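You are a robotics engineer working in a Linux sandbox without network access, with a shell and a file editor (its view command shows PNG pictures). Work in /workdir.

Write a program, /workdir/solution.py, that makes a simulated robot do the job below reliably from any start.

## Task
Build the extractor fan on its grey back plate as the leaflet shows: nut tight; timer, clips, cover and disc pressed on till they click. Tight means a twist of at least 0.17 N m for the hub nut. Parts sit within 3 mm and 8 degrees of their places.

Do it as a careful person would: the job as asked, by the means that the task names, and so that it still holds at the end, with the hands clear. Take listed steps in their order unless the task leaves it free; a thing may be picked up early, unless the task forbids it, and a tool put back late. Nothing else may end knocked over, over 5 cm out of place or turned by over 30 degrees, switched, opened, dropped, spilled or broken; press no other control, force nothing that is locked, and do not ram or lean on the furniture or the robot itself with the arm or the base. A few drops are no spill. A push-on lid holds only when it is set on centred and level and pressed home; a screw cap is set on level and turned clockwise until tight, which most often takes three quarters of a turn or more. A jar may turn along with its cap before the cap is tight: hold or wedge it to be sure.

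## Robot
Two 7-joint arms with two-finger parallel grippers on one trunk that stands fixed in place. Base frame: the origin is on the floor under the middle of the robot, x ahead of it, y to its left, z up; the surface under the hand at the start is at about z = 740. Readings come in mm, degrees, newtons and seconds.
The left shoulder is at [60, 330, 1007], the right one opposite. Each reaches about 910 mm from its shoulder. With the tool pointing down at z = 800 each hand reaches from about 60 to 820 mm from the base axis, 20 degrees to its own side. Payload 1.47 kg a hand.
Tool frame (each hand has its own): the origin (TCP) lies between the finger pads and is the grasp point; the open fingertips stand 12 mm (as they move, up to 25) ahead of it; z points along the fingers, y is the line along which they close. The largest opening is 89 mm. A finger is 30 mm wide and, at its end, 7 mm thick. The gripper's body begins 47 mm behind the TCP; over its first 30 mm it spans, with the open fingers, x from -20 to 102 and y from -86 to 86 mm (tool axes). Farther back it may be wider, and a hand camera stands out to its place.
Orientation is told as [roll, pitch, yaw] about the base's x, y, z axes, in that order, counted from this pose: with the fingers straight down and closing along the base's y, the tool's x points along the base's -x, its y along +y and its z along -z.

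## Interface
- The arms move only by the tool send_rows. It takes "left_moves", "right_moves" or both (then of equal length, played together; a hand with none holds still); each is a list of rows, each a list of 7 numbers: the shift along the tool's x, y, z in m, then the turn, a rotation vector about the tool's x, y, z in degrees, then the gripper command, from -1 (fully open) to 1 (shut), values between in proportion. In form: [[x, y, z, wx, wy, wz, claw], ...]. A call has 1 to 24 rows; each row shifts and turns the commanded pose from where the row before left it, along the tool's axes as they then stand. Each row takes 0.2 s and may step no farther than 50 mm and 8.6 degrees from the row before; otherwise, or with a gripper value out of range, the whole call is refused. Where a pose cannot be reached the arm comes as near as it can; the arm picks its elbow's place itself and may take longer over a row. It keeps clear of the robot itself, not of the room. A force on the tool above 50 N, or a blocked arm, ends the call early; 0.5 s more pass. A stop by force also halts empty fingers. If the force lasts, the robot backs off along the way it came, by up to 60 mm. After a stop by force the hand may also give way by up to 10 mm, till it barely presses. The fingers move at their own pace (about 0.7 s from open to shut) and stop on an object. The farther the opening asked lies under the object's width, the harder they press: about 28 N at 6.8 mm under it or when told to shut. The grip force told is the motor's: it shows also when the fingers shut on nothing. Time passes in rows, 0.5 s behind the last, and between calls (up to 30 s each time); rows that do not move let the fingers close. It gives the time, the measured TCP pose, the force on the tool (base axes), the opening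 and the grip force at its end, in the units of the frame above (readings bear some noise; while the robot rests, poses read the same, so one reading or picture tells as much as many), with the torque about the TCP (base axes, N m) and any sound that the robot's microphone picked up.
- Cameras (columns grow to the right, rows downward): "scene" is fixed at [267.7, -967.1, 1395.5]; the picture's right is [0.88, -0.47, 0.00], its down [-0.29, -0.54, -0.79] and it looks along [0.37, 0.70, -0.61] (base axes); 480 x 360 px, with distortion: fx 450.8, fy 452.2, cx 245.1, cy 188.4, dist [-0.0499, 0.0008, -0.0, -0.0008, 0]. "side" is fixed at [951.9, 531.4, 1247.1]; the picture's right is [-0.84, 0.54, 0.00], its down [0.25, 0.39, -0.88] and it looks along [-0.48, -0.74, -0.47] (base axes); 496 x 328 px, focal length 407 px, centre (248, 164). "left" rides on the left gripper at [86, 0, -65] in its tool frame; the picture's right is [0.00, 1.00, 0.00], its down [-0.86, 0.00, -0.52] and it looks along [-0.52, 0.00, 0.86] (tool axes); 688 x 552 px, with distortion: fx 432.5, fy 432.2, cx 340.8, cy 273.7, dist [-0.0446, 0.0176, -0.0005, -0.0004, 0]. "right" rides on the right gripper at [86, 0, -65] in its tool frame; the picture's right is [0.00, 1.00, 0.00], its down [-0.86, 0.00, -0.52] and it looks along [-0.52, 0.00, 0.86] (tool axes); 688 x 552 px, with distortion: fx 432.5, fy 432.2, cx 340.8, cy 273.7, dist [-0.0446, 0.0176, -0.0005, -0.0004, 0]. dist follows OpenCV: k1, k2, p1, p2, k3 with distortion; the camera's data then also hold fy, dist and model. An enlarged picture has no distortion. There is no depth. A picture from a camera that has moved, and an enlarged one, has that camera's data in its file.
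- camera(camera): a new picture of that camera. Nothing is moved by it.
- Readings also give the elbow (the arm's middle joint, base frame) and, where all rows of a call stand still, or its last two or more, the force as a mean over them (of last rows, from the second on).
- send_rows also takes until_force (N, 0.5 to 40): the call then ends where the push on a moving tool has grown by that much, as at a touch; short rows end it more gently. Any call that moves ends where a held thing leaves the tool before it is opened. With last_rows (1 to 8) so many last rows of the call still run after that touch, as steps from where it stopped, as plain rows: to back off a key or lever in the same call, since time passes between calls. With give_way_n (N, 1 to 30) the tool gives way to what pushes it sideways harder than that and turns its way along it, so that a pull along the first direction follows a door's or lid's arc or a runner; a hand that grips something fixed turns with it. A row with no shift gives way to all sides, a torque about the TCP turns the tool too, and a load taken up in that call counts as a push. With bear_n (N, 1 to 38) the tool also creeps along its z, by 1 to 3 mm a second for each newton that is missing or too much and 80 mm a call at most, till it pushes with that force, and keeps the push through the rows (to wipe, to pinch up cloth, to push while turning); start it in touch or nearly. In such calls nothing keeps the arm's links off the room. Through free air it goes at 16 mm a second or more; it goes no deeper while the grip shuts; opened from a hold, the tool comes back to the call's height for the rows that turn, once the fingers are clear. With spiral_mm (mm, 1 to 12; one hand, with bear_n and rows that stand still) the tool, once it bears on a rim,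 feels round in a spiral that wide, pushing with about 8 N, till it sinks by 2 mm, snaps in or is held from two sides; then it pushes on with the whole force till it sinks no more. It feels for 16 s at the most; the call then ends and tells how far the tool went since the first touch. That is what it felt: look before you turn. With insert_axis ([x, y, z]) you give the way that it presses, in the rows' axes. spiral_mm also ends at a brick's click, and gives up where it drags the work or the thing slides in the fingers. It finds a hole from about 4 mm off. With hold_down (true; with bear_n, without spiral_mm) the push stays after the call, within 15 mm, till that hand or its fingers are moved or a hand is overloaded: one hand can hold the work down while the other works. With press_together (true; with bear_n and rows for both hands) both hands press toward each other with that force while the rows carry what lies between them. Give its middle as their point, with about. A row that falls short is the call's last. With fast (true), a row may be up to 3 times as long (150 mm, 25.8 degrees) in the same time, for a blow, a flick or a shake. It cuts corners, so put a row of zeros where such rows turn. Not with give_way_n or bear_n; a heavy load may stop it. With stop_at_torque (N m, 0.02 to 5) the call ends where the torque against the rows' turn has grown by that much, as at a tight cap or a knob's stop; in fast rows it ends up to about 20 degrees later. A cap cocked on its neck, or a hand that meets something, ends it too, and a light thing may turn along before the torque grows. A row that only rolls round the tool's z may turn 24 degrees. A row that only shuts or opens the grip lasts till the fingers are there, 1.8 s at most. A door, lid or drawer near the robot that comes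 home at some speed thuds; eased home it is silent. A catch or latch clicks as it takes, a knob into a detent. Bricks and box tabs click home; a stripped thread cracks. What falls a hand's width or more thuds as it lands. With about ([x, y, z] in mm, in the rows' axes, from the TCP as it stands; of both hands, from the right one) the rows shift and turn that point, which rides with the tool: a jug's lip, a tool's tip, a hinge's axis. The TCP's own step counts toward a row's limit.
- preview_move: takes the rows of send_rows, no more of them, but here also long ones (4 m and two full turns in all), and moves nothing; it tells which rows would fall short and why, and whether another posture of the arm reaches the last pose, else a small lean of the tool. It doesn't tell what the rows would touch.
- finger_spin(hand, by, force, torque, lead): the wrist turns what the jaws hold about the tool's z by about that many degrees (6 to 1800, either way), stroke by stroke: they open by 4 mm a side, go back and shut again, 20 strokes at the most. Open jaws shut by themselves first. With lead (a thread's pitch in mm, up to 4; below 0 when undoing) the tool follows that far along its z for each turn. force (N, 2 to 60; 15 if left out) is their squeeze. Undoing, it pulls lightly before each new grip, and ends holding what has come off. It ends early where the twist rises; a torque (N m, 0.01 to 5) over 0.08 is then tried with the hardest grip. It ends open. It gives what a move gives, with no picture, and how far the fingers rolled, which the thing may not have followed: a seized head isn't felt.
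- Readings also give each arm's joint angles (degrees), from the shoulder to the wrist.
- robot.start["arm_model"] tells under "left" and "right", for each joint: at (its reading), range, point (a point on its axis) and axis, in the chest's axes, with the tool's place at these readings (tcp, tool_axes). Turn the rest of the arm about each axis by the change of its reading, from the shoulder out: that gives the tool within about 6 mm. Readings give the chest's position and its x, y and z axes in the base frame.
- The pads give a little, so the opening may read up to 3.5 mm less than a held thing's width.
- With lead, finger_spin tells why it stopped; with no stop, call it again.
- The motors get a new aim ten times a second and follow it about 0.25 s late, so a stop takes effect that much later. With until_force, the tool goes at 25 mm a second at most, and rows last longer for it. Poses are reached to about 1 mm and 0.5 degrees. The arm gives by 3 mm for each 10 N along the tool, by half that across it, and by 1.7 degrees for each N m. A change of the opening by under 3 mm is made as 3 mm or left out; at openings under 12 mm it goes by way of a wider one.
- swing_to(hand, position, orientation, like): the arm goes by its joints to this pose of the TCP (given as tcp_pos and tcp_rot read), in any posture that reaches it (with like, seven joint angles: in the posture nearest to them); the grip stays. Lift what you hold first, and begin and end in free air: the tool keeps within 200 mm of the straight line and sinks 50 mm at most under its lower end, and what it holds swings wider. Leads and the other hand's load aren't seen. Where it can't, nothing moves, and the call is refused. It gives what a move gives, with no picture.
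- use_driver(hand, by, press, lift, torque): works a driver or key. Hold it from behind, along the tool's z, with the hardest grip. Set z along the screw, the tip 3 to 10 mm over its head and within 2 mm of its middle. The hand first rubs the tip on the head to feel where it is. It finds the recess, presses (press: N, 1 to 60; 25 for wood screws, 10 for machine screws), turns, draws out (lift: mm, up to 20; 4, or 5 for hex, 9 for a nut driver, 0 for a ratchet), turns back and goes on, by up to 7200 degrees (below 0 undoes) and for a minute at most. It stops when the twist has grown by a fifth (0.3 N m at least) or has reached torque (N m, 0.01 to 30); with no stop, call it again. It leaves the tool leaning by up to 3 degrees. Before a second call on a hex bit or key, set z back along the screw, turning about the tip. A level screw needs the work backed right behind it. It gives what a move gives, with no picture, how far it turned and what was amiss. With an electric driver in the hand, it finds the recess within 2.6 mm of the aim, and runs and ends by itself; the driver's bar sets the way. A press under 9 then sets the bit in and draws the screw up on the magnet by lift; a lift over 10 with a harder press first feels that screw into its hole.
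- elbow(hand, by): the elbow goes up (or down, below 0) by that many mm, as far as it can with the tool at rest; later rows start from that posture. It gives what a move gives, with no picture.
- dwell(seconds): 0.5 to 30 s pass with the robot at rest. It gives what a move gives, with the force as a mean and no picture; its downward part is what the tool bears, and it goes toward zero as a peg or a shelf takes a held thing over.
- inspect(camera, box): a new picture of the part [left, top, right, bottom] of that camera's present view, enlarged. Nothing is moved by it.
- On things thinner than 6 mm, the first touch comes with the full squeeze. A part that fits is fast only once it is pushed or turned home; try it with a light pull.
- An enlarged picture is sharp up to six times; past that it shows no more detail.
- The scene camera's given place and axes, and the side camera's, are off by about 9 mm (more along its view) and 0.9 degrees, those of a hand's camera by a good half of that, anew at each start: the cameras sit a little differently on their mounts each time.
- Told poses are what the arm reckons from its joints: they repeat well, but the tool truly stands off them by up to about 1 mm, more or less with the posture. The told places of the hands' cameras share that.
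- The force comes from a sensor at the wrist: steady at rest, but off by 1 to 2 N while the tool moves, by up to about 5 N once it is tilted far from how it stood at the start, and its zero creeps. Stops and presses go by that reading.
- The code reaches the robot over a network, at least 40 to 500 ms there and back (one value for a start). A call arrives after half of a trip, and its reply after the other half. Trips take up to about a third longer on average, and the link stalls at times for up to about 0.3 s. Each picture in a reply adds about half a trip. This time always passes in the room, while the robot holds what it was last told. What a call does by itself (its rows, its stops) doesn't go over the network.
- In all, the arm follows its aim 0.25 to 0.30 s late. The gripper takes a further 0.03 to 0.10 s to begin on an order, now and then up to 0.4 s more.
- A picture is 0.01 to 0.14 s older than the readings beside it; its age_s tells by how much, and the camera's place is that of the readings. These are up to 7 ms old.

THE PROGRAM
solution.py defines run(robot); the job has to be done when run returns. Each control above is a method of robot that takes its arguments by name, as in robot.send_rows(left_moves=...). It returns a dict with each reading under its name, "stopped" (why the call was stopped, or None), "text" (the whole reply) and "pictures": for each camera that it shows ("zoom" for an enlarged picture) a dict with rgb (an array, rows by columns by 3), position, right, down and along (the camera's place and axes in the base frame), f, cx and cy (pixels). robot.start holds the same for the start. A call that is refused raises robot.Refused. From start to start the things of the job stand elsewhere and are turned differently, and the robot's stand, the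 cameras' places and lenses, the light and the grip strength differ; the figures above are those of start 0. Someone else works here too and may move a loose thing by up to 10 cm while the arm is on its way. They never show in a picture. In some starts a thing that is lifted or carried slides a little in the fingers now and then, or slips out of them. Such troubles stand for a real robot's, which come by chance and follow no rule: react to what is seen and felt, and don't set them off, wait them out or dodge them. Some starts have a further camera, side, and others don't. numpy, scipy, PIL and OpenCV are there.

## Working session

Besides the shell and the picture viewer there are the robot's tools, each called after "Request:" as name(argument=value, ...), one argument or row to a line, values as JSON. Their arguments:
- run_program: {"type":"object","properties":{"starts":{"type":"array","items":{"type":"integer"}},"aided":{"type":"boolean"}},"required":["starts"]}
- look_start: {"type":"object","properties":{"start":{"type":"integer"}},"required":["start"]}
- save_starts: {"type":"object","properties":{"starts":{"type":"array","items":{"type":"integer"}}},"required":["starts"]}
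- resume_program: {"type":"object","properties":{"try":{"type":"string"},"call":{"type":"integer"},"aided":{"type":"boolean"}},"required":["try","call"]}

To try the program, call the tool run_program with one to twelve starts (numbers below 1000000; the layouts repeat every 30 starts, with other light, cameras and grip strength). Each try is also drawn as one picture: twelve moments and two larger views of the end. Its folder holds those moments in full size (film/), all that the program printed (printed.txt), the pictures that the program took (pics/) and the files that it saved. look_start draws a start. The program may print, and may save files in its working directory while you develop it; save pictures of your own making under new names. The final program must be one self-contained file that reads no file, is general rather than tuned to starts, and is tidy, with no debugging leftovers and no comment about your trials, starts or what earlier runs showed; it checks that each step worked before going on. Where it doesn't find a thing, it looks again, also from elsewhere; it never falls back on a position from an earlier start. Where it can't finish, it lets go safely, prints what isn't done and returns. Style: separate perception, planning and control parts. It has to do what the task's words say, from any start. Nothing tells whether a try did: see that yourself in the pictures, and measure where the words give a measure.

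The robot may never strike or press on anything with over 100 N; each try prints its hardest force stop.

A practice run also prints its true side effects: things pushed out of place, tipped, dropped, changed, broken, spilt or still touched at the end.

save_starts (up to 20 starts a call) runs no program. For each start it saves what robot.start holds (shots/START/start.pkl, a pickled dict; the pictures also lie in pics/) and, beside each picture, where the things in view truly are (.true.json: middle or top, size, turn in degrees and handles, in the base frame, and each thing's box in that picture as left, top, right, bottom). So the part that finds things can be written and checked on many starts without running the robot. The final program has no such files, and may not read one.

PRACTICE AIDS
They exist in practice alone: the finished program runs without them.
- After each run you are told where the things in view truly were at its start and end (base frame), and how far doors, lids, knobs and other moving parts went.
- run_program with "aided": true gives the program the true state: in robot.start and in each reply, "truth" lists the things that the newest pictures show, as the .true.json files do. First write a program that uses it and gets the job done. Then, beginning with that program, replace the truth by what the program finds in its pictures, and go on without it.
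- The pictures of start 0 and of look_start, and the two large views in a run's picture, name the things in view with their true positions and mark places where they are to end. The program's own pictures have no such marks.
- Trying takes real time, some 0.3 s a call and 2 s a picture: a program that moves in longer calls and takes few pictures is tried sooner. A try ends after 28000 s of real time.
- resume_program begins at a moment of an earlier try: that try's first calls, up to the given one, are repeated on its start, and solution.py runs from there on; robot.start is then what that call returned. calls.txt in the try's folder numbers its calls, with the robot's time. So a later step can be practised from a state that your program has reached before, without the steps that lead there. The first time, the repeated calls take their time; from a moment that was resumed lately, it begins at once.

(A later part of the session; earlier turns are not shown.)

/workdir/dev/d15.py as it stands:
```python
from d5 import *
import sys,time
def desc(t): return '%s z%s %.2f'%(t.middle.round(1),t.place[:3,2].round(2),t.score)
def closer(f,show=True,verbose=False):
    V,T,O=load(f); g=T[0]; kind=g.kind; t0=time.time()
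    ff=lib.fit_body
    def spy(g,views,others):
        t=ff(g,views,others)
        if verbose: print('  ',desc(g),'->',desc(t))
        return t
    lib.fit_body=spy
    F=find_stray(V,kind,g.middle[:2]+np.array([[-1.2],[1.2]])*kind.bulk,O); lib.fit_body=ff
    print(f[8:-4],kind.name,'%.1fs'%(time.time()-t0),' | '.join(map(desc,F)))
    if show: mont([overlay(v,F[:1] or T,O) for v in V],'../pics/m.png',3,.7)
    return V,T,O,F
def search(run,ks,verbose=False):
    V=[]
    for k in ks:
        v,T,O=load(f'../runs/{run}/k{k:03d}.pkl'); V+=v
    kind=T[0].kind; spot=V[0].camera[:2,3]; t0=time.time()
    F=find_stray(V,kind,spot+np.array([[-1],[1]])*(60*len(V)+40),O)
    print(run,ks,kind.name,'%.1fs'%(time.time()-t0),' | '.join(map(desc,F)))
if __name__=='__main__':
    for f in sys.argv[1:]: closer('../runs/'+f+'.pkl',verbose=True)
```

```bash
cd /workdir; sed -n 1,300p src/3_percept.py
```

```text
# ======================================================================================
# Perception
# ======================================================================================

NOMINAL_MOUNT = pose((86.4, 0, -64.8), (0, -31.13, 0)) @ pose(turn=(0, 0, 90))
LEAST_SCORE = 0.3


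class View:
    """A hand camera's picture, freed of distortion, and the pose that it was taken from."""

    def __init__(self, picture, tool, gap, mount, faint=3.5):
        self.rgb, self.tool, self.gap, self.camera = picture['rgb'], tool, gap, tool @ mount
        self.faint = faint     # edges of a lesser slope count for little
        self.focal, self.centre = picture['f'], np.array([picture['cx'], picture['cy']])
        self.size = self.rgb.shape[1::-1]
        if picture.get('dist') is not None:
            lens = np.array([[self.focal, 0, self.centre[0]], [0, picture['fy'], self.centre[1]], [0, 0, 1]])
            ideal = lens.copy()
            ideal[1, 1] = self.focal
            maps = cv2.initUndistortRectifyMap(lens, np.array(picture['dist'], float), None, ideal,
                                               self.size, cv2.CV_32FC1)
            self.rgb = cv2.remap(self.rgb, *maps, cv2.INTER_CUBIC, borderMode=cv2.BORDER_REPLICATE)
        self.tone = cv2.GaussianBlur(16 * np.sqrt(self.rgb.astype(np.float32) + 4), (0, 0), 0.9)

    @cached_property
    def hues(self):
        """The hue and the brightness of each pixel."""
        red, green, blue = np.moveaxis(2 * np.log(self.tone[..., :3] / 16), 2, 0)
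        return np.dstack([red - green, blue - green, green])

    @cached_property
    def wood(self):
        usual = np.array([0.26, -0.43, 4.7])
        woody = self.hues[(abs(self.hues - usual) < (0.16, 0.15, 0.9)).all(axis=2)]
        return np.median(woody, axis=0) if len(woody) > 5000 else usual

    @cached_property
    def tints(self):
        """The hues, counted from that of the table's wood."""
        return (self.hues - self.wood).astype(np.float32)

    @cached_property
    def field(self):
        return edge_field(self.tone, self.faint, 1.2)

    @cached_property
    def unmasked(self):
        """1 where the picture shows the room, 0 where it shows the fingers."""
        mask = np.ones(self.size[::-1], np.float32)
        for box in finger_solids(self.gap).solids:
            corners = list(itertools.product(*((box.at[k] - box.half[k], box.at[k] + box.half[k]) for k in (0, 1)),
                                             (box.bottom, box.top)))
            hull = cv2.convexHull(self.project(carry(self.tool, corners))[0].astype(np.int32))
            cv2.fillConvexPoly(mask, hull, 0)
        return cv2.erode(mask, np.ones((7, 7)), borderValue=0)

    def reduced(self, point, grain, colour):
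        """The same view with pixels at least this large at a point, and with a colour's outline brought out."""
        scale = min(1.0, self.project(point)[1] / self.focal / grain)
        rgb, stain = (cv2.resize(image, None, fx=scale, fy=scale, interpolation=cv2.INTER_AREA)
                      for image in (self.rgb, colour_map(self, colour)))
        cx, cy = (self.centre + 0.5) * scale - 0.5
        view = View({'rgb': rgb, 'f': self.focal * scale, 'cx': cx, 'cy': cy}, self.tool, self.gap,
                    inv(self.tool) @ self.camera, 6.0)
        view.wood, view.tone = self.wood, np.dstack([view.tone, 50 * cv2.GaussianBlur(stain, (0, 0), 0.9)])
        return view

    def plane_map(self, corner, z, step):
        """The homography from a level plane, in steps from a corner, to the picture."""
        plane = np.array([[step, 0, corner[0]], [0, step, corner[1]], [0, 0, z], [0, 0, 1]])
        lens = np.array([[self.focal, 0, self.centre[0]], [0, self.focal, self.centre[1]], [0, 0, 1]])
        return lens @ (inv(self.camera) @ plane)[:3]

    def project(self, points):
        """The pixels and depths of points in the base frame."""
        local = carry(inv(self.camera), points)
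        depths = np.maximum(local[..., 2], 1.0)
        return local[..., :2] / depths[..., None] * self.focal + self.centre, depths

    def shows(self, pixels, margin=4):
        return ((pixels > margin) & (pixels < np.subtract(self.size, margin + 1))).all(axis=-1)

    def hidden(self, points, others):
        """Which points lie behind the fingers or behind one of the other things."""
        hidden = np.zeros(len(points), bool)
        for shape, place in [(finger_solids(self.gap), self.tool)] + [(o.kind.shape, o.place) for o in others]:
            back = inv(place)
            hidden |= shape.hides(carry(back, points), carry(back, self.camera[:3, 3]))
        return hidden

    def edges(self, shape, place, others=None):
        """The visible edge points of a shape: base frame, pixel, normal in the picture, depth."""
        eye = carry(inv(place), self.camera[:3, 3])
        local, tangents = shape.edges_from(eye)
        points = carry(place, local)
        pixels, depths = self.project(points)
        ways = self.project(carry(place, local + 0.1 * tangents))[0] - pixels
        lengths = norm(ways, axis=1)
        keep = self.shows(pixels) & (lengths > 0.025 * self.focal / depths) & ~shape.hides(local, eye)
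        if others is not None:
            keep &= ~self.hidden(points, others)
        normals = ways[keep, ::-1] * (-1, 1) / lengths[keep, None]
        return points[keep], pixels[keep], normals, depths[keep]

    def nearest_edges(self, pixels, normals, reach):
        """Along each normal, the offset (pixels) and strength of the likeliest edge within reach."""
        steps = np.arange(-reach - 2, reach + 3, dtype=np.float32)
        lines = pixels[:, None] + normals[:, None] * steps[None, :, None]
        along = (normals[:, ::-1] * (-1, 1))[:, None]
        profiles = sum(sample(self.tone, lines + k * along) for k in (-1.2, 0, 1.2)) / 3
        slopes = norm(profiles[:, 2:] - profiles[:, :-2], axis=2) / 2
        before, middle, after, steps = slopes[:, :-2], slopes[:, 1:-1], slopes[:, 2:], steps[2:-2]
        peaks = np.where((middle >= after) & (middle > before), middle, 0)
        best = np.arange(len(pixels)), np.argmax(np.sqrt(peaks) * np.exp(-1.5 * (steps / reach) ** 2), axis=1)
        fine = 0.5 * (before - after)[best] / np.minimum((before - 2 * middle + after)[best], -1e-6)
        return steps[best[1]] + np.clip(fine, -1, 1), peaks[best]


def sample(image, pixels):
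    pixels = pixels.astype(np.float32)
    return cv2.remap(image, pixels[..., 0], pixels[..., 1], cv2.INTER_LINEAR, borderMode=cv2.BORDER_REPLICATE)


def fit_edges(shape, place, views, spread, reaches, others=None, pivot=(0, 0, 0)):
    """Moves a shape till its edges lie on those in the views. Gives the pose and its support (0 to 1).

    spread says how far the pose may be off, along and about its own axes through the pivot;
    reaches are the distances (mm) over which edges are sought, round by round.
    """
    spread = np.array(spread, float)
    free = spread > 0
    start, shift, support = place @ pose(pivot), np.zeros(6), 0.0
    for reach in reaches:
        rows, misses, weights, grains = [], [], [], []
        frame = start @ pose(shift[:3], shift[3:])
        for view in views:
            points, pixels, normals, depths = view.edges(shape, frame @ inv(pose(pivot)), others)
            if not len(points):
                continue
            grain = depths / view.focal
            offsets, strengths = view.nearest_edges(pixels, normals, max(2, round(reach / np.median(grain))))
            slant = ((pixels - view.centre) * normals).sum(axis=1) / view.focal
            pushes = np.c_[normals, -slant] @ view.camera[:3, :3].T @ frame[:3, :3]
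            rows.append(np.c_[pushes, np.radians(np.cross(carry(inv(frame), points), pushes))][:, free])
            misses.append(offsets * grain)
            weights.append(strengths ** 2 / (strengths ** 2 + 2.5 ** 2))
            grains.append(grain)
        if sum(map(len, rows)) < 12:
            return place, 0.0
        rows, misses, weights, grains = map(np.concatenate, (rows, misses, weights, grains))
        scale, step = np.maximum(0.6 * grains, reach / 4), np.zeros(free.sum())
        for _ in range(8):
            trust = weights / (1 + ((misses - rows @ step) / scale) ** 2) / (2 * scale) ** 2
            step = np.linalg.solve(rows.T @ (rows * trust[:, None]) + np.diag(spread[free] ** -2),
                                   rows.T @ (trust * misses) - shift[free] / spread[free] ** 2)
        shift[free] += step
        support = np.mean(weights * np.exp(-((misses - rows @ step) / np.maximum(grains, 0.3)) ** 2))
    return start @ pose(shift[:3], shift[3:]) @ inv(pose(pivot)), support


def edge_field(tone, faint, blur):
    """The direction of the edges in a picture, as a vector of twice their angle; long where they are plain."""
    across, down = (cv2.Sobel(tone, cv2.CV_32F, *order, scale=1 / 8) for order in ((1, 0), (0, 1)))
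    xx, yy, xy = (across ** 2).sum(axis=2), (down ** 2).sum(axis=2), (across * down).sum(axis=2)
    return cv2.GaussianBlur(np.dstack([xx - yy, 2 * xy]) / (xx + yy + faint ** 2)[..., None], (0, 0), blur)


def doubled(normals):
    return np.c_[normals[:, 0] ** 2 - normals[:, 1] ** 2, 2 * normals[:, 0] * normals[:, 1]]


def sweep(shape, places, shifts, views, others=None):
    """Of these poses, each moved by each of the shifts, the one whose edges agree best with the views'.

    Gives it with its score, in which the edges of each direction count alike.
    """
    best, best_score = places[0], 0.0
    for place in places:
        scores = np.zeros(len(shifts))
        for view in views:
            points, _, normals, _ = view.edges(shape, place, others)
            shares = (normals @ inv(normals.T @ normals + np.eye(2)) * normals).sum(axis=1) / 2
            for first in range(0, len(shifts) if len(points) >= 12 else 0, 4000):
                pixels = view.project(points + shifts[first:first + 4000, None])[0]
                agreement = (sample(view.field, pixels) * doubled(normals)).sum(axis=2) * view.shows(pixels)
                scores[first:first + 4000] += agreement @ shares / len(views)
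        if scores.max() > best_score:
            best, best_score = pose(shifts[scores.argmax()]) @ place, scores.max()
    return best, best_score


def grid(*axes):
    """All combinations of offsets; each axis is given as (half range, step)."""
    return np.array(list(itertools.product(*(np.arange(-(half // step), half // step + 1) * step
                                             for half, step in axes))), float)


def find_mount(whole, enlarged):
    """How a camera truly sits on its hand, from the outline of the open fingers, and the support.

    The views come with the nominal mount.
    """
    fingers = finger_outline()
    shifts = grid((16, 1), (16, 1), (32, 2)) @ whole.camera[:3, :3].T
    whole.field = edge_field(whole.tone, 9, 2.5)
    place, _ = sweep(fingers, [whole.tool], shifts, [whole])
    place, _ = fit_edges(fingers, place, [whole], (3, 3, 3, 1, 1, 1), (2, 1.5, 1))
    place, support = fit_edges(fingers, place, enlarged, (3, 3, 3, 1, 1, 1), (0.8, 0.5, 0.3, 0.3))
    return inv(place) @ whole.camera, support


def likeness(tints, colour):
    """How well each tint matches a colour, from 0 to 1."""
    matt, glossy, (dark, bright) = map(np.float32, colour)
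    way = glossy - matt
    share = np.clip((tints[..., :2] - matt) @ way / max(way @ way, 1e-6), 0, 1)
    miss = (((tints[..., :2] - matt - share[..., None] * way) / np.float32((0.07, 0.11))) ** 2).sum(axis=-1)
    return np.exp(-miss - ((tints[..., 2] - np.clip(tints[..., 2], dark, bright)) / 0.15) ** 2)


@lru_cache(maxsize=24)
def colour_map(view, colour):
    return likeness(view.tints, colour)


def top_view(views, colour, z, region, step):
    """The edges and a colour in a level plane, as a mean over all views that show each spot."""
    corner, size = region[0], tuple(((np.subtract(region[1], region[0])) / step).astype(int) + 1)
    sums = np.zeros(size[::-1] + (4,), np.float32)
    for view in views:
        homography = view.plane_map(corner, z, step)
        columns, rows = np.meshgrid(*map(np.arange, size), sparse=True)
        depths = homography[2, 0] * columns + homography[2, 1] * rows + homography[2, 2]
        shrink = step * view.focal / max(view.camera[2, 3] - z, 50) / 1.3

        def lay(image):
            if shrink > 1.2:
                image = cv2.GaussianBlur(image, (0, 0), 0.45 * shrink)
            return cv2.warpPerspective(image, homography, size, flags=cv2.INTER_LINEAR | cv2.WARP_INVERSE_MAP)

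        seen = cv2.erode(lay(view.unmasked), np.ones((3, 3))) * ((depths > 20) & (depths < 750))
        if seen.any():
            layers = [edge_field(lay(view.tone), 4, 1.0), lay(colour_map(view, colour)), np.ones_like(seen)]
            sums += np.dstack(layers) * seen[..., None]
    return sums[..., :3] / np.maximum(sums[..., 3:], 1)


def face_template(kind, yaw, step):
    """What top_view is correlated with: the face's edges, and its colour against the rim round it."""
    rim = 4 + kind.size / 8
    reach = int((kind.size + 2 * rim + norm(kind.face.at)) / step) + 1
    spots = np.stack(np.meshgrid(*[np.arange(-reach, reach + 1) * step] * 2), axis=-1)
    turn = upright(0, 0, 0, yaw)[:2, :2]
    distances = kind.face.level_distance(spots @ turn)
    within, around = distances < 0, (distances > rim / 3) & (distances < 2 * rim)
    template = np.zeros(distances.shape + (3,), np.float32)
    template[..., 2] = within / within.sum() - 0.6 * around / around.sum()
    level = (abs(kind.shape.points[:, 2] - kind.face.top) < 5.5) & (kind.shape.tangents[:, 2] == 0)
    columns, rows = (np.round(kind.shape.points[level, :2] @ turn.T / step).astype(int) + reach).T
    np.add.at(template[..., :2], (rows, columns), -doubled(kind.shape.tangents[level, :2] @ turn.T) / level.sum())
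    return template


def proposals(views, kind, level, region, count):
    """The likeliest places in a region for things of a kind that stand upright at this level."""
    step = 2.5 if kind.size > 60 else 1.5 if kind.size > 14 else 1.0
    margin = 1.3 * kind.size
    region = np.add(region, [[-margin], [margin]])
    plane = top_view(views, kind.colour, level + kind.face.top, region, step)
    yaws = kind.yaws(np.degrees(2.2 * step / kind.size)) if len(kind.face.half) == 2 else [0.0]
    if kind is LEAFLET:
        yaws = np.arange(-120, -60, 1.5)
    scores, best_yaws = np.full(plane.shape[:2], -9.0), np.zeros(plane.shape[:2])
    for yaw in yaws:
        template = face_template(kind, yaw, step)
        score = sum(cv2.filter2D(plane[..., k], -1, template[..., k], borderType=cv2.BORDER_CONSTANT)
                    for k in range(3))
        best_yaws[score > scores] = yaw
        scores = np.maximum(scores, score)
    border = int(margin / step)
    scores = np.pad(scores[border:-border, border:-border], border, constant_values=-9)
    places = []
    while len(places) < count and scores.max() > 0.25:
        row, column = np.unravel_index(scores.argmax(), scores.shape)
        places.append(upright(*(region[0] + step * np.array([column, row])), level, best_yaws[row, column]))
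        cv2.circle(scores, (int(column), int(row)), int(min(kind.size + 6, 40) / step), -9, -1)
    return places


def face_colour(view, kind, place, others=()):
    """How well the picture has the kind's colour where its face would be; None if that is out of sight."""
    spots = grid(*[(kind.size, kind.size / 5)] * 2) + kind.face.at
    spots = spots[(kind.face.level_distance(spots) < -1) & (norm(spots - kind.face.at, axis=1) >= kind.face.bore)]
    points = carry(place, np.c_[spots, np.full(len(spots), kind.face.top)])
    pixels = view.project(points)[0]
    pixels = pixels[view.shows(pixels) & ~view.hidden(points, others)]
    if len(pixels) < 0.3 * len(points):
        return None
    return likeness(sample(view.tints, pixels[:, None]), kind.colour).mean()
```

```bash
cd /workdir; sed -n 300,562p src/3_percept.py; cat src/9_dev.py
```

```text
    return likeness(sample(view.tints, pixels[:, None]), kind.colour).mean()


def wood_around(view, kind, place, others):
    """How much of the ground round a thing looks like the table's top."""
    local = (kind.radius + 9) * heading(np.arange(0, 360, 10)).T
    local = np.c_[local, np.zeros(len(local))]
    points = carry(place, local)
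    pixels = view.project(points)[0]
    pixels = pixels[view.shows(pixels) & ~view.hidden(points, others + [Thing(kind, place)])]
    return likeness(sample(view.tints, pixels[:, None]), WOOD).mean() if len(pixels) else 0.0


def examine(views, kind, place, others, span=5):
    """Fits a kind near a place. Its score tells how well edges and colour agree."""
    views = [view for view in views if face_colour(view, kind, place, others) is not None]
    if not views:
        return Thing(kind, place, 0.0)
    best = max(views, key=lambda view: len(view.edges(kind.shape, place, others)[0])
               / np.sqrt(norm(view.camera[:3, 3] - place[:3, 3])))
    if len(kind.face.half) == 1:
        turns = kind.yaws(4)
    else:
        turns = np.arange(-2, 3) * np.degrees(1.5 / kind.size)
        turns = np.r_[turns, turns + 180] if kind.name == PLATE.name else turns
    place, _ = sweep(kind.shape, [place @ upright(0, 0, 0, turn) for turn in turns],
                     grid((span, 1), (span, 1), (0, 1)), [best], others)
    place, support = fit_edges(kind.shape, place, views, (3, 3, 0.4, 0, 0, 3 if kind.period else 0),
                               (2.5, 1.5, 1.0), others)
    colour = max(face_colour(view, kind, place, others) or 0.0 for view in views)
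    ground = 1.0
    if kind.size < 60 and abs(place[2, 3] - TABLE_Z) < 2:
        ground = max(wood_around(view, kind, place, others) for view in views)
    return Thing(kind, place, support * min(1.0, colour / 0.55) * min(1.0, ground / 0.5))


def overlap(first, second):
    """Whether the middle of either thing lies within the other."""
    return any(min(a.kind.shape.clearances(carry(inv(a.place), b.place[:3, 3] + (0, 0, 1)))) < 0
               for a, b in ((first, second), (second, first)))


def find_things(views, wanted, region, known, level=TABLE_Z):
    """Finds the wanted things (kind: number) in a region, besides the known ones. Large things go first."""
    found = []
    for large in (True, False):
        others = known + found
        candidates = [examine(views, kind, place, others)
                      for kind, number in wanted.items() if (kind.size > 60) == large
                      for place in proposals(views, kind, level, region, number + 3)]
        for thing in sorted(candidates, key=lambda candidate: -candidate.score):
            if (thing.score > LEAST_SCORE and sum(other.kind is thing.kind for other in found) < wanted[thing.kind]
                    and not any(overlap(thing, other) for other in known + found)):
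                found.append(thing)
    return found


def refit(thing, views, others, span):
    """A known thing as new views show it, within a span of where it was."""
    kind = thing.kind
    turns = np.arange(-4, 5) * 1.5 / np.radians(max(kind.size, 40)) if kind.period else [0]
    place, _ = sweep(kind.shape, [thing.place @ upright(0, 0, 0, turn) for turn in turns],
                     grid((span, 0.6), (span, 0.6), (0, 1)), views[:1], others)
    place, support = fit_edges(kind.shape, place, views, (2, 2, 0.5, 0, 0, 2 if kind.period else 0),
                               (1.2, 0.8, 0.5, 0.4), others)
    return Thing(kind, place, support)


def refit_held(thing, views):
    """A thing in the fingers as new views show it. It may have slid down and turned between the pads.

    One camera hardly tells a small thing's slide from a shift along the pads, so only a plain slide counts.
    """
    kind = thing.kind
    turns = range(-14, 15) if kind.period else [0]
    slides = grid((0, 1), (0.7, 0.7), (5, 0.25)) @ views[0].tool[:3, :3].T - (0, 0, 4)
    place, _ = sweep(kind.shape, [thing.place @ upright(0, 0, 0, turn) for turn in turns], slides, views[:1], [])
    if thing.place[2, 3] - place[2, 3] < 1.3:
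        place[2, 3] = thing.place[2, 3]
    spread = (1.5, 1.5, 0.8 if kind.size > 14 else 0, 0.5, 0.5, 1.5 if kind.period else 0)
    return Thing(kind, *fit_edges(kind.shape, place, views, spread, (1.2, 0.8, 0.5, 0.3, 0.3), [], kind.middle))


def distance_to(things, points, least=0.0):
    """How far the points are from the table and from the things, leaving out solids thinner than least."""
    distances = [points[..., 2] - TABLE_Z]
    for thing in things:
        local = carry(inv(thing.place), points)
        distances += [solid.distance(local) for solid in thing.kind.shape.solids if max(solid.half) > least]
    return np.min(distances, axis=0)


def supports(things):
    return [thing for thing in things if thing.kind is not LEAFLET]


def has_room(kind, middles, others):
    """Whether a part could come to rest with its middle at these points. A pin may pass through it."""
    core = 0.6 * min(*kind.body.half, kind.middle[2])
    return ((distance_to([] if kind.hollow else others, middles, 4.5) > core)
            & (distance_to(supports(others), middles) < max(kind.bulk, 0.8 * kind.radius) + 3))


def rests(thing, others):
    """Whether a part in this pose touches the table or a thing, and is not sunk into either."""
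    sunk = np.mean(distance_to(others, carry(thing.place, thing.kind.plain.points), 4.5) < -3)
    return (has_room(thing.kind, thing.middle, others) and sunk < 0.1
            and distance_to(supports(others), carry(thing.place, thing.kind.shape.hull)).min() < 6)


def coloured(view, kind, middles):
    """How much of a part's colour a view shows round each of these points."""
    shown = colour_map(view, kind.colour) * view.unmasked
    core = min(*kind.body.half, kind.middle[2]) * view.focal / (view.camera[2, 3] - TABLE_Z)
    pixels = view.project(middles)[0]
    blurred = cv2.GaussianBlur(shown, (0, 0), 0.6 * core)
    return blurred[tuple(np.clip(pixels, 0, np.subtract(view.size, 1)).astype(int).T[::-1])] * view.shows(pixels)


def likely_middles(views, kind, region, others):
    """Where the middle of a part might be in a region, as far as its colour and the other things tell."""
    step = kind.bulk / 5
    axes = [np.arange(low, high, step) for low, high in np.transpose(region)]
    middles = np.stack(np.meshgrid(*axes, np.arange(TABLE_Z + 5, TABLE_Z + 140, 2 * step)), axis=-1).reshape(-1, 3)
    middles = middles[sum(coloured(view, kind, middles) > 0.3 for view in views) >= 2]
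    return middles[has_room(kind, middles, others)]


def lying_poses(kind):
    """All the ways that a part's plain body can be turned, in coarse steps, with its middle at the origin."""
    yaws = kind.yaws(15) if len(kind.body.half) == 2 else [0]
    return [pose(turn=(*tilt * heading(way), 0)) @ upright(*-kind.middle, yaw) for tilt in range(0, 181, 15)
            for way in np.linspace(0, 360, int(23.9 * np.sin(np.radians(tilt))) + 1, endpoint=False) for yaw in yaws]


def lettered(views, kind, place):
    """How much ink the pictures show where a part's lettering would be."""
    ink, ways = 0.0, heading(np.arange(0, 360, 3)).T
    for view in views if kind.lettering else ():
        eye = carry(inv(place), view.camera[:3, 3]) - kind.middle
        facing = kind.body.half[0] * ways[ways @ eye[:2] > 0.25 * norm(eye)]
        if len(facing):
            points = [np.c_[facing, np.full(len(facing), z)] for z in np.linspace(*kind.lettering, 16)]
            brightness = sample(view.tints, view.project(carry(place, points))[0])[..., 2]
            ink += np.maximum(np.minimum(brightness[0], brightness[-1]) - brightness - 0.1, 0).sum() / 20
    return ink


def countersunk(views, kind, place):
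    """How plainly the pictures show the mouth of a part's bore where its foot would be; below 0 if it is missing."""
    steps, ways = [], np.c_[heading(np.arange(0, 360, 6)).T, np.zeros(60)]
    for view in views if kind.mouth else ():
        eye = carry(inv(place), view.camera[:3, 3])
        if eye[2] < -0.12 * norm(eye):
            rings = carry(place, np.multiply.outer((kind.mouth - 0.45, kind.mouth + 0.45), ways))
            within, without = sample(view.tints, view.project(rings)[0])[..., 2]
            steps.append(abs(within - without).mean() - 0.12)
    return 1.5 * np.median(steps) if steps else 0.0


def nearest_views(views, point):
    """The three views that show a point best."""
    showing = [view for view in views if view.shows(view.project(point)[0])]
    return sorted(showing, key=lambda view: view.project(point)[1] + norm(view.camera[:2, 3] - point[:2]))[:3]


def distinct(things, count):
    """The best few of these guesses at a part, leaving out those that are much like a better one."""
    kept = []
    for thing in sorted(things, key=lambda thing: -thing.score):
        if len(kept) < count and not any(norm(thing.middle - other.middle) < thing.kind.bulk / 2
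                                         and abs(thing.place[:3, 2] @ other.place[:3, 2]) > 0.9 for other in kept):
            kept.append(thing)
    return kept


def rough_guesses(views, kind, middles):
    """For each way that a part's plain body can be turned, the best of these middles, which lie close together."""
    centre = middles.mean(axis=0)
    coarse = [view.reduced(centre, kind.bulk / 11, kind.colour) for view in nearest_views(views, centre)]
    for turned in lying_poses(kind) if len(coarse) > 1 else ():
        lowest = middles[:, 2] + carry(turned, kind.plain.points)[:, 2].min()
        shifts = middles[lowest > TABLE_Z - kind.bulk / 4] - centre
        if len(shifts):
            yield Thing(kind, *sweep(kind.plain, [pose(centre) @ turned], shifts, coarse))


def plausibility(kind, place, views, others):
    """How well the views show a part's body: its colour, and its edges in their worst direction."""
    scores = []
    for view in views:
        shifted, _ = fit_edges(kind.plain, place, [view], (0.5, 0.5, 0.5, 0, 0, 0), (1.2, 0.8), others)
        _, pixels, normals, _ = view.edges(kind.plain, shifted, others)
        if len(pixels) >= 20:
            offsets, strengths = view.nearest_edges(pixels, normals, 3)
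            weights = strengths ** 2 / (strengths ** 2 + 3 ** 2) * np.exp(-(offsets / 1.5) ** 2)
            shares = np.linalg.eigvals(inv(normals.T @ normals + np.eye(2)) @ (normals.T * weights) @ normals).real
            within = pixels.mean(axis=0) + np.multiply.outer((0.4, 0.6, 0.8), pixels - pixels.mean(axis=0))
            scores.append(shares.min() * min(1.0, likeness(sample(view.tints, within), kind.colour).mean() / 0.5))
    return np.mean(scores) if len(scores) > 1 else 0.0


def fit_body(guess, views, others):
    """Fits a part's plain body from a rough guess."""
    kind, place, grain = guess.kind, guess.place, guess.kind.bulk / 11
    for size in (grain, grain / 2, grain / 3):
        some = [view.reduced(guess.middle, size, kind.colour) for view in nearest_views(views, guess.middle)]
        place, _ = fit_edges(kind.plain, place, some, (grain, grain, grain, 6, 6, 6 * (len(kind.body.half) - 1)),
                             np.array([3, 2, 2]) * size, others, kind.middle)
    return Thing(kind, place, plausibility(kind, place, some, others))


def fit_whole(guess, views, others):
    """Fits a part from the pose of its plain body, telling its top from its foot."""
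    kind, grain, fits = guess.kind, guess.kind.bulk / 11, []
    coarse, fine = ([view.reduced(guess.middle, size, kind.colour) for view in nearest_views(views, guess.middle)]
                    for size in (grain / 2, min(grain / 4, 0.6)))
    for start in (guess.place, guess.place @ pose(2 * kind.middle, (180, 0, 0))):
        turns = kind.yaws(5) if len(kind.body.half) == 1 else [0]
        start, _ = sweep(kind.shape, [start @ upright(0, 0, 0, turn) for turn in turns],
                         grid((0, 1), (0, 1), (2, 1)) @ start[:3, :3].T, coarse, others)
        fits.append(Thing(kind, *fit_edges(kind.shape, start, fine, (1.5, 1.5, 1.5, 3, 3, 3 if kind.period else 0),
                                           (max(grain / 2, 1.2), 1.0, 0.8, 0.5), others, kind.middle)))
    upward = 9 if kind is COVER else 0.02
    best = max(fits, key=lambda fit: (fit.score + upward * fit.place[2, 2] + lettered(fine, kind, fit.place)
                                      + countersunk(nearest_views(views, guess.middle), kind, fit.place)))
    return replace(best, score=(plausibility(kind, best.place, fine, others) + best.score) / 2)


def find_stray(views, kind, region, others, hints=()):
    """The ways in which a part might stand, lean or lie in a region, the likeliest first."""
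    middles, guesses = likely_middles(views, kind, region, others), []
    patches = (middles[:, :2] - region[0]) // (2.5 * kind.bulk)
    for patch in np.unique(patches, axis=0):
        guesses += distinct(rough_guesses(views, kind, middles[(patches == patch).all(axis=1)]), 10)
    bodies = [fit_body(guess, views, others) for guess in [*hints, *distinct(guesses, 60)]]
    bodies = [body for body in bodies if body.score > LEAST_SCORE and has_room(kind, body.middle, others)]
    fits = [fit_whole(body, views, others) for body in distinct(bodies, 6)]
    return distinct([fit for fit in fits if rests(fit, others)], 4)


class Table:
    """Where the table's top shows bare."""
    REGION = ((170, -780), (930, 560))
    STEP = 4

    def __init__(self, views):
        bare = top_view(views, WOOD, TABLE_Z, self.REGION, self.STEP)[..., 2]
        bare = cv2.morphologyEx((bare > 0.3).astype(np.uint8), cv2.MORPH_CLOSE, np.ones((11, 11)))
        self.room = self.STEP * cv2.distanceTransform(np.pad(bare, 1), cv2.DIST_L2, 5)[1:-1, 1:-1]

    def free_spots(self, kind, things):
        """Spots where a thing of this kind has room to stand and to be taken, well away from the table's edge."""
        rows, columns = np.nonzero(self.room[::5, ::5] > max(kind.radius + 20, 75))
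        spots = np.c_[np.c_[columns, rows] * 5 * self.STEP + self.REGION[0], np.full(len(rows), TABLE_Z)]
        room = np.full(len(spots), np.inf)
        for thing in things:
            local = carry(inv(thing.place), spots)
            for solid in thing.kind.shape.solids:
                room = np.minimum(room, solid.level_distance(local) - kind.radius - min(solid.top, 90) * 0.6)
        return spots[room >= min(35, np.percentile(room, 90)), :2] if len(spots) else []




# DEV-BEGIN
import pickle, re
np.set_printoptions(suppress=True, precision=2, linewidth=200)
_n = [0, 0]
def six(T): return np.r_[T[:3, 3], turn_of(T)]
def log(*a):
    with open('log.txt', 'a') as f: print(*[round(float(x), 2) if isinstance(x, (float, np.floating)) else x for x in a], file=f)
def trace(arm, r):
    s = arm.side
    extra = [l for l in r['text'].split('\n') if l and not re.match(r'(time|left_|right_|chest|(left|right) joints allow)', l)]
    log('   .', r['time'], s[0], np.array(r[s + '_tcp_pos']), np.array(r[s + '_tcp_rot']), 'F', np.array(r[s + '_force']), 'T', r[s + '_wrist_torque'][2], 'g', r[s + '_finger_gap'], r[s + '_grip_force'], 'j', np.array(r[s + '_joint angles']).round().astype(int), *extra)
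def keep(name, views, things, others):
    _n[0] += 1
    ims = []
    for v in views:
        im = v.rgb[..., ::-1].copy()
        for t in things:
            for u in v.edges(t.kind.shape, t.place, others)[1]: cv2.circle(im, (int(u[0] * 16), int(u[1] * 16)), 18, (0, 255, 0), -1, cv2.LINE_AA, 4)
        ims.append(cv2.copyMakeBorder(im, 0, 600 - im.shape[0], 0, 0, 0)[:560])
    cv2.imwrite(f'k{_n[0]:03d}_{name}_{things[0].kind.name.split()[-1] if things else ""}.jpg', np.hstack(ims) if len(ims) != 8 else np.vstack([np.hstack(ims[:4]), np.hstack(ims[4:])]))
    pickle.dump(([(cv2.imencode('.jpg', v.rgb, [1, 97, cv2.IMWRITE_JPEG_SAMPLING_FACTOR, cv2.IMWRITE_JPEG_SAMPLING_FACTOR_444])[1], v.focal, v.centre, v.tool, v.gap, v.camera) for v in views], [(t.kind.name, t.place) for t in things], [(t.kind.name, t.place) for t in others], _n[1]), open(f'k{_n[0]:03d}.pkl', 'wb'))
    log('keep', _n[0], name)
class Counted:
    def __init__(self, robot): self._r = robot; self.n = 0; self.drop = None
    def __getattr__(self, k):
        v = getattr(self._r, k)
        if k in ('start', 'Refused'): return v
        def f(*a, **kw):
            key = [x for x in kw if x.endswith('_moves')]
            if self.drop is not None and key and len(kw[key[0]]) > 3:
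                rows = kw[key[0]]; i = min(len(rows) - 1, int(self.drop[0] * len(rows)))
                rows = [list(x) for x in rows[:i + 3]]
                for x in rows[i:]: x[6] = float(np.clip((44.6 - self.drop[1] - 4) / 44.3, -1, 1))
                kw[key[0]] = rows; log('DROP at row', i); self.drop = None
            r = v(*a, **kw); self.n += 1; self.last = r; return r
        return f
def save_state(job, tag):
    _n[1] = len(job.done)
    ix = {id(t): i for i, t in enumerate(job.things)}; n = job.builder.robot.n
    d = dict(n=n, origin={s: a.origin for s, a in job.arms.items()}, things=[(t.kind.name, t.place) for t in job.things], room=np.minimum(job.table.room, 250).astype(np.uint8), builder=job.builder.side, done=len(job.done),
             arms={s: (a.mount, a.opening, a.aim, ix.get(id(a.load)), a.grip, a.width) for s, a in job.arms.items()})
    pickle.dump(d, open(f's_{tag}.pkl' if not isinstance(tag, int) else f's_{tag}_{n}.pkl', 'wb')); log('state', tag, n)
def load_state(job):
    import base64, zlib
    if 'RESUME' not in globals(): return False
    d = pickle.loads(zlib.decompress(base64.b64decode(RESUME))); K = {k.name: k for k in KINDS}
    job.things = [Thing(K[n], p) for n, p in d['things']]; job.table = Table.__new__(Table); job.table.room = d['room'].astype(float); job.builder = job.arms[d['builder']]
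    job.builder.robot.n = d['n']
    for s, (m, c, aim, l, g, *w) in d['arms'].items():
        a = job.arms[s]; a.mount, a.opening, a.aim, a.load, a.grip, a.width = m, c if w else 44.6 - 44.3 * c, aim, None if l is None else job.things[l], g, w[0] if w else 0
    for a in job.arms.values(): a.origin = d.get('origin', {}).get(a.side)
    if 'fitted' in d:
        job.things = [t for i, t in enumerate(job.things) if i not in [f[1] for f in d['fitted']]]; d['done'] = len(d['fitted'])
    _n[1] = d['done']; job.done = STEPS[:d['done']]; job.work = [t for t in job.things if t.kind is PLATE][0]; job.work.kind = assembly(job.done)
    return True
# DEV-END
```

```bash
cd /workdir; cp -r src src_046; cat dev/d23.py; cat dev/plate.py; python3 dev/plate.py $(ls -d runs/046* | head -1) 2>&1 | tail -20; ls runs | tail -8
```

```text
from d15 import *
import re
from collections import defaultdict
from multiprocessing import Pool
def one(a):
    f,n=a; V,T,O=load(f); t=T[0]; tool=V[0].tool
    D=pose(n[:3],n[3:6]); prior=tool@inv(D)@inv(tool)@t.place
    h=refit_held(Thing(t.kind,prior),V)
    return t.kind.name,f[8:-4],n,np.r_[six(inv(tool)@h.place@inv(prior)@tool),h.score]
if __name__=='__main__':
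    J=[]
    for f in sorted(glob.glob('../runs/0*/log.txt')):
        if int(f[8:11])<26 or f[8:11] in('029','030','031'): continue
        L=open(f).read().split('\n')
        for i,l in enumerate(L):
            if l.startswith('held '):
                J.append((f[:-7]+'k%03d.pkl'%int(L[i+1].split()[1]),[float(x) for x in re.findall(r'-?\d+\.?\d*',l)]))
    with Pool(2) as p: R=p.map(one,J)
    D=defaultdict(list)
    for k,*r in R: D[k].append(r)
    for kind,v in D.items():
        A=np.array([x[2] for x in v]); m=np.median(A,0); print(kind,len(v),'median',m.round(2),'mad',(1.48*np.median(abs(A-m),0)).round(2))
        for f,n,a in v:
            d=a-m
            if abs(d[:3]).max()>1. or abs(d[3:6]).max()>2 or a[6]<n[6]-.1 or abs(n[2])>2: print('    ',f,n,a.round(2))
import sys,re,glob
for f in sorted(glob.glob(f'/workdir/runs/{sys.argv[1]}*/log.txt')):
    out=''
    for l in open(f):
        n=[float(x) for x in re.findall(r'-?\d+\.?\d*',l)]
        if l.startswith('====='): cur=l.split()[1][:5]; last='in'
        if l.startswith('down'): last='after'
        if l.startswith('refit back') and (abs(n[0])>2 or abs(n[1])>2): out+=' %s-%s(%.0f,%.0f,%.1f)'%(last,cur,n[0],n[1],n[5])
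    print(f[14:-8],out)
045_start21
045_start22
046_start20
046_start23
046_start24
046_start25
046_start26
046_start29
```

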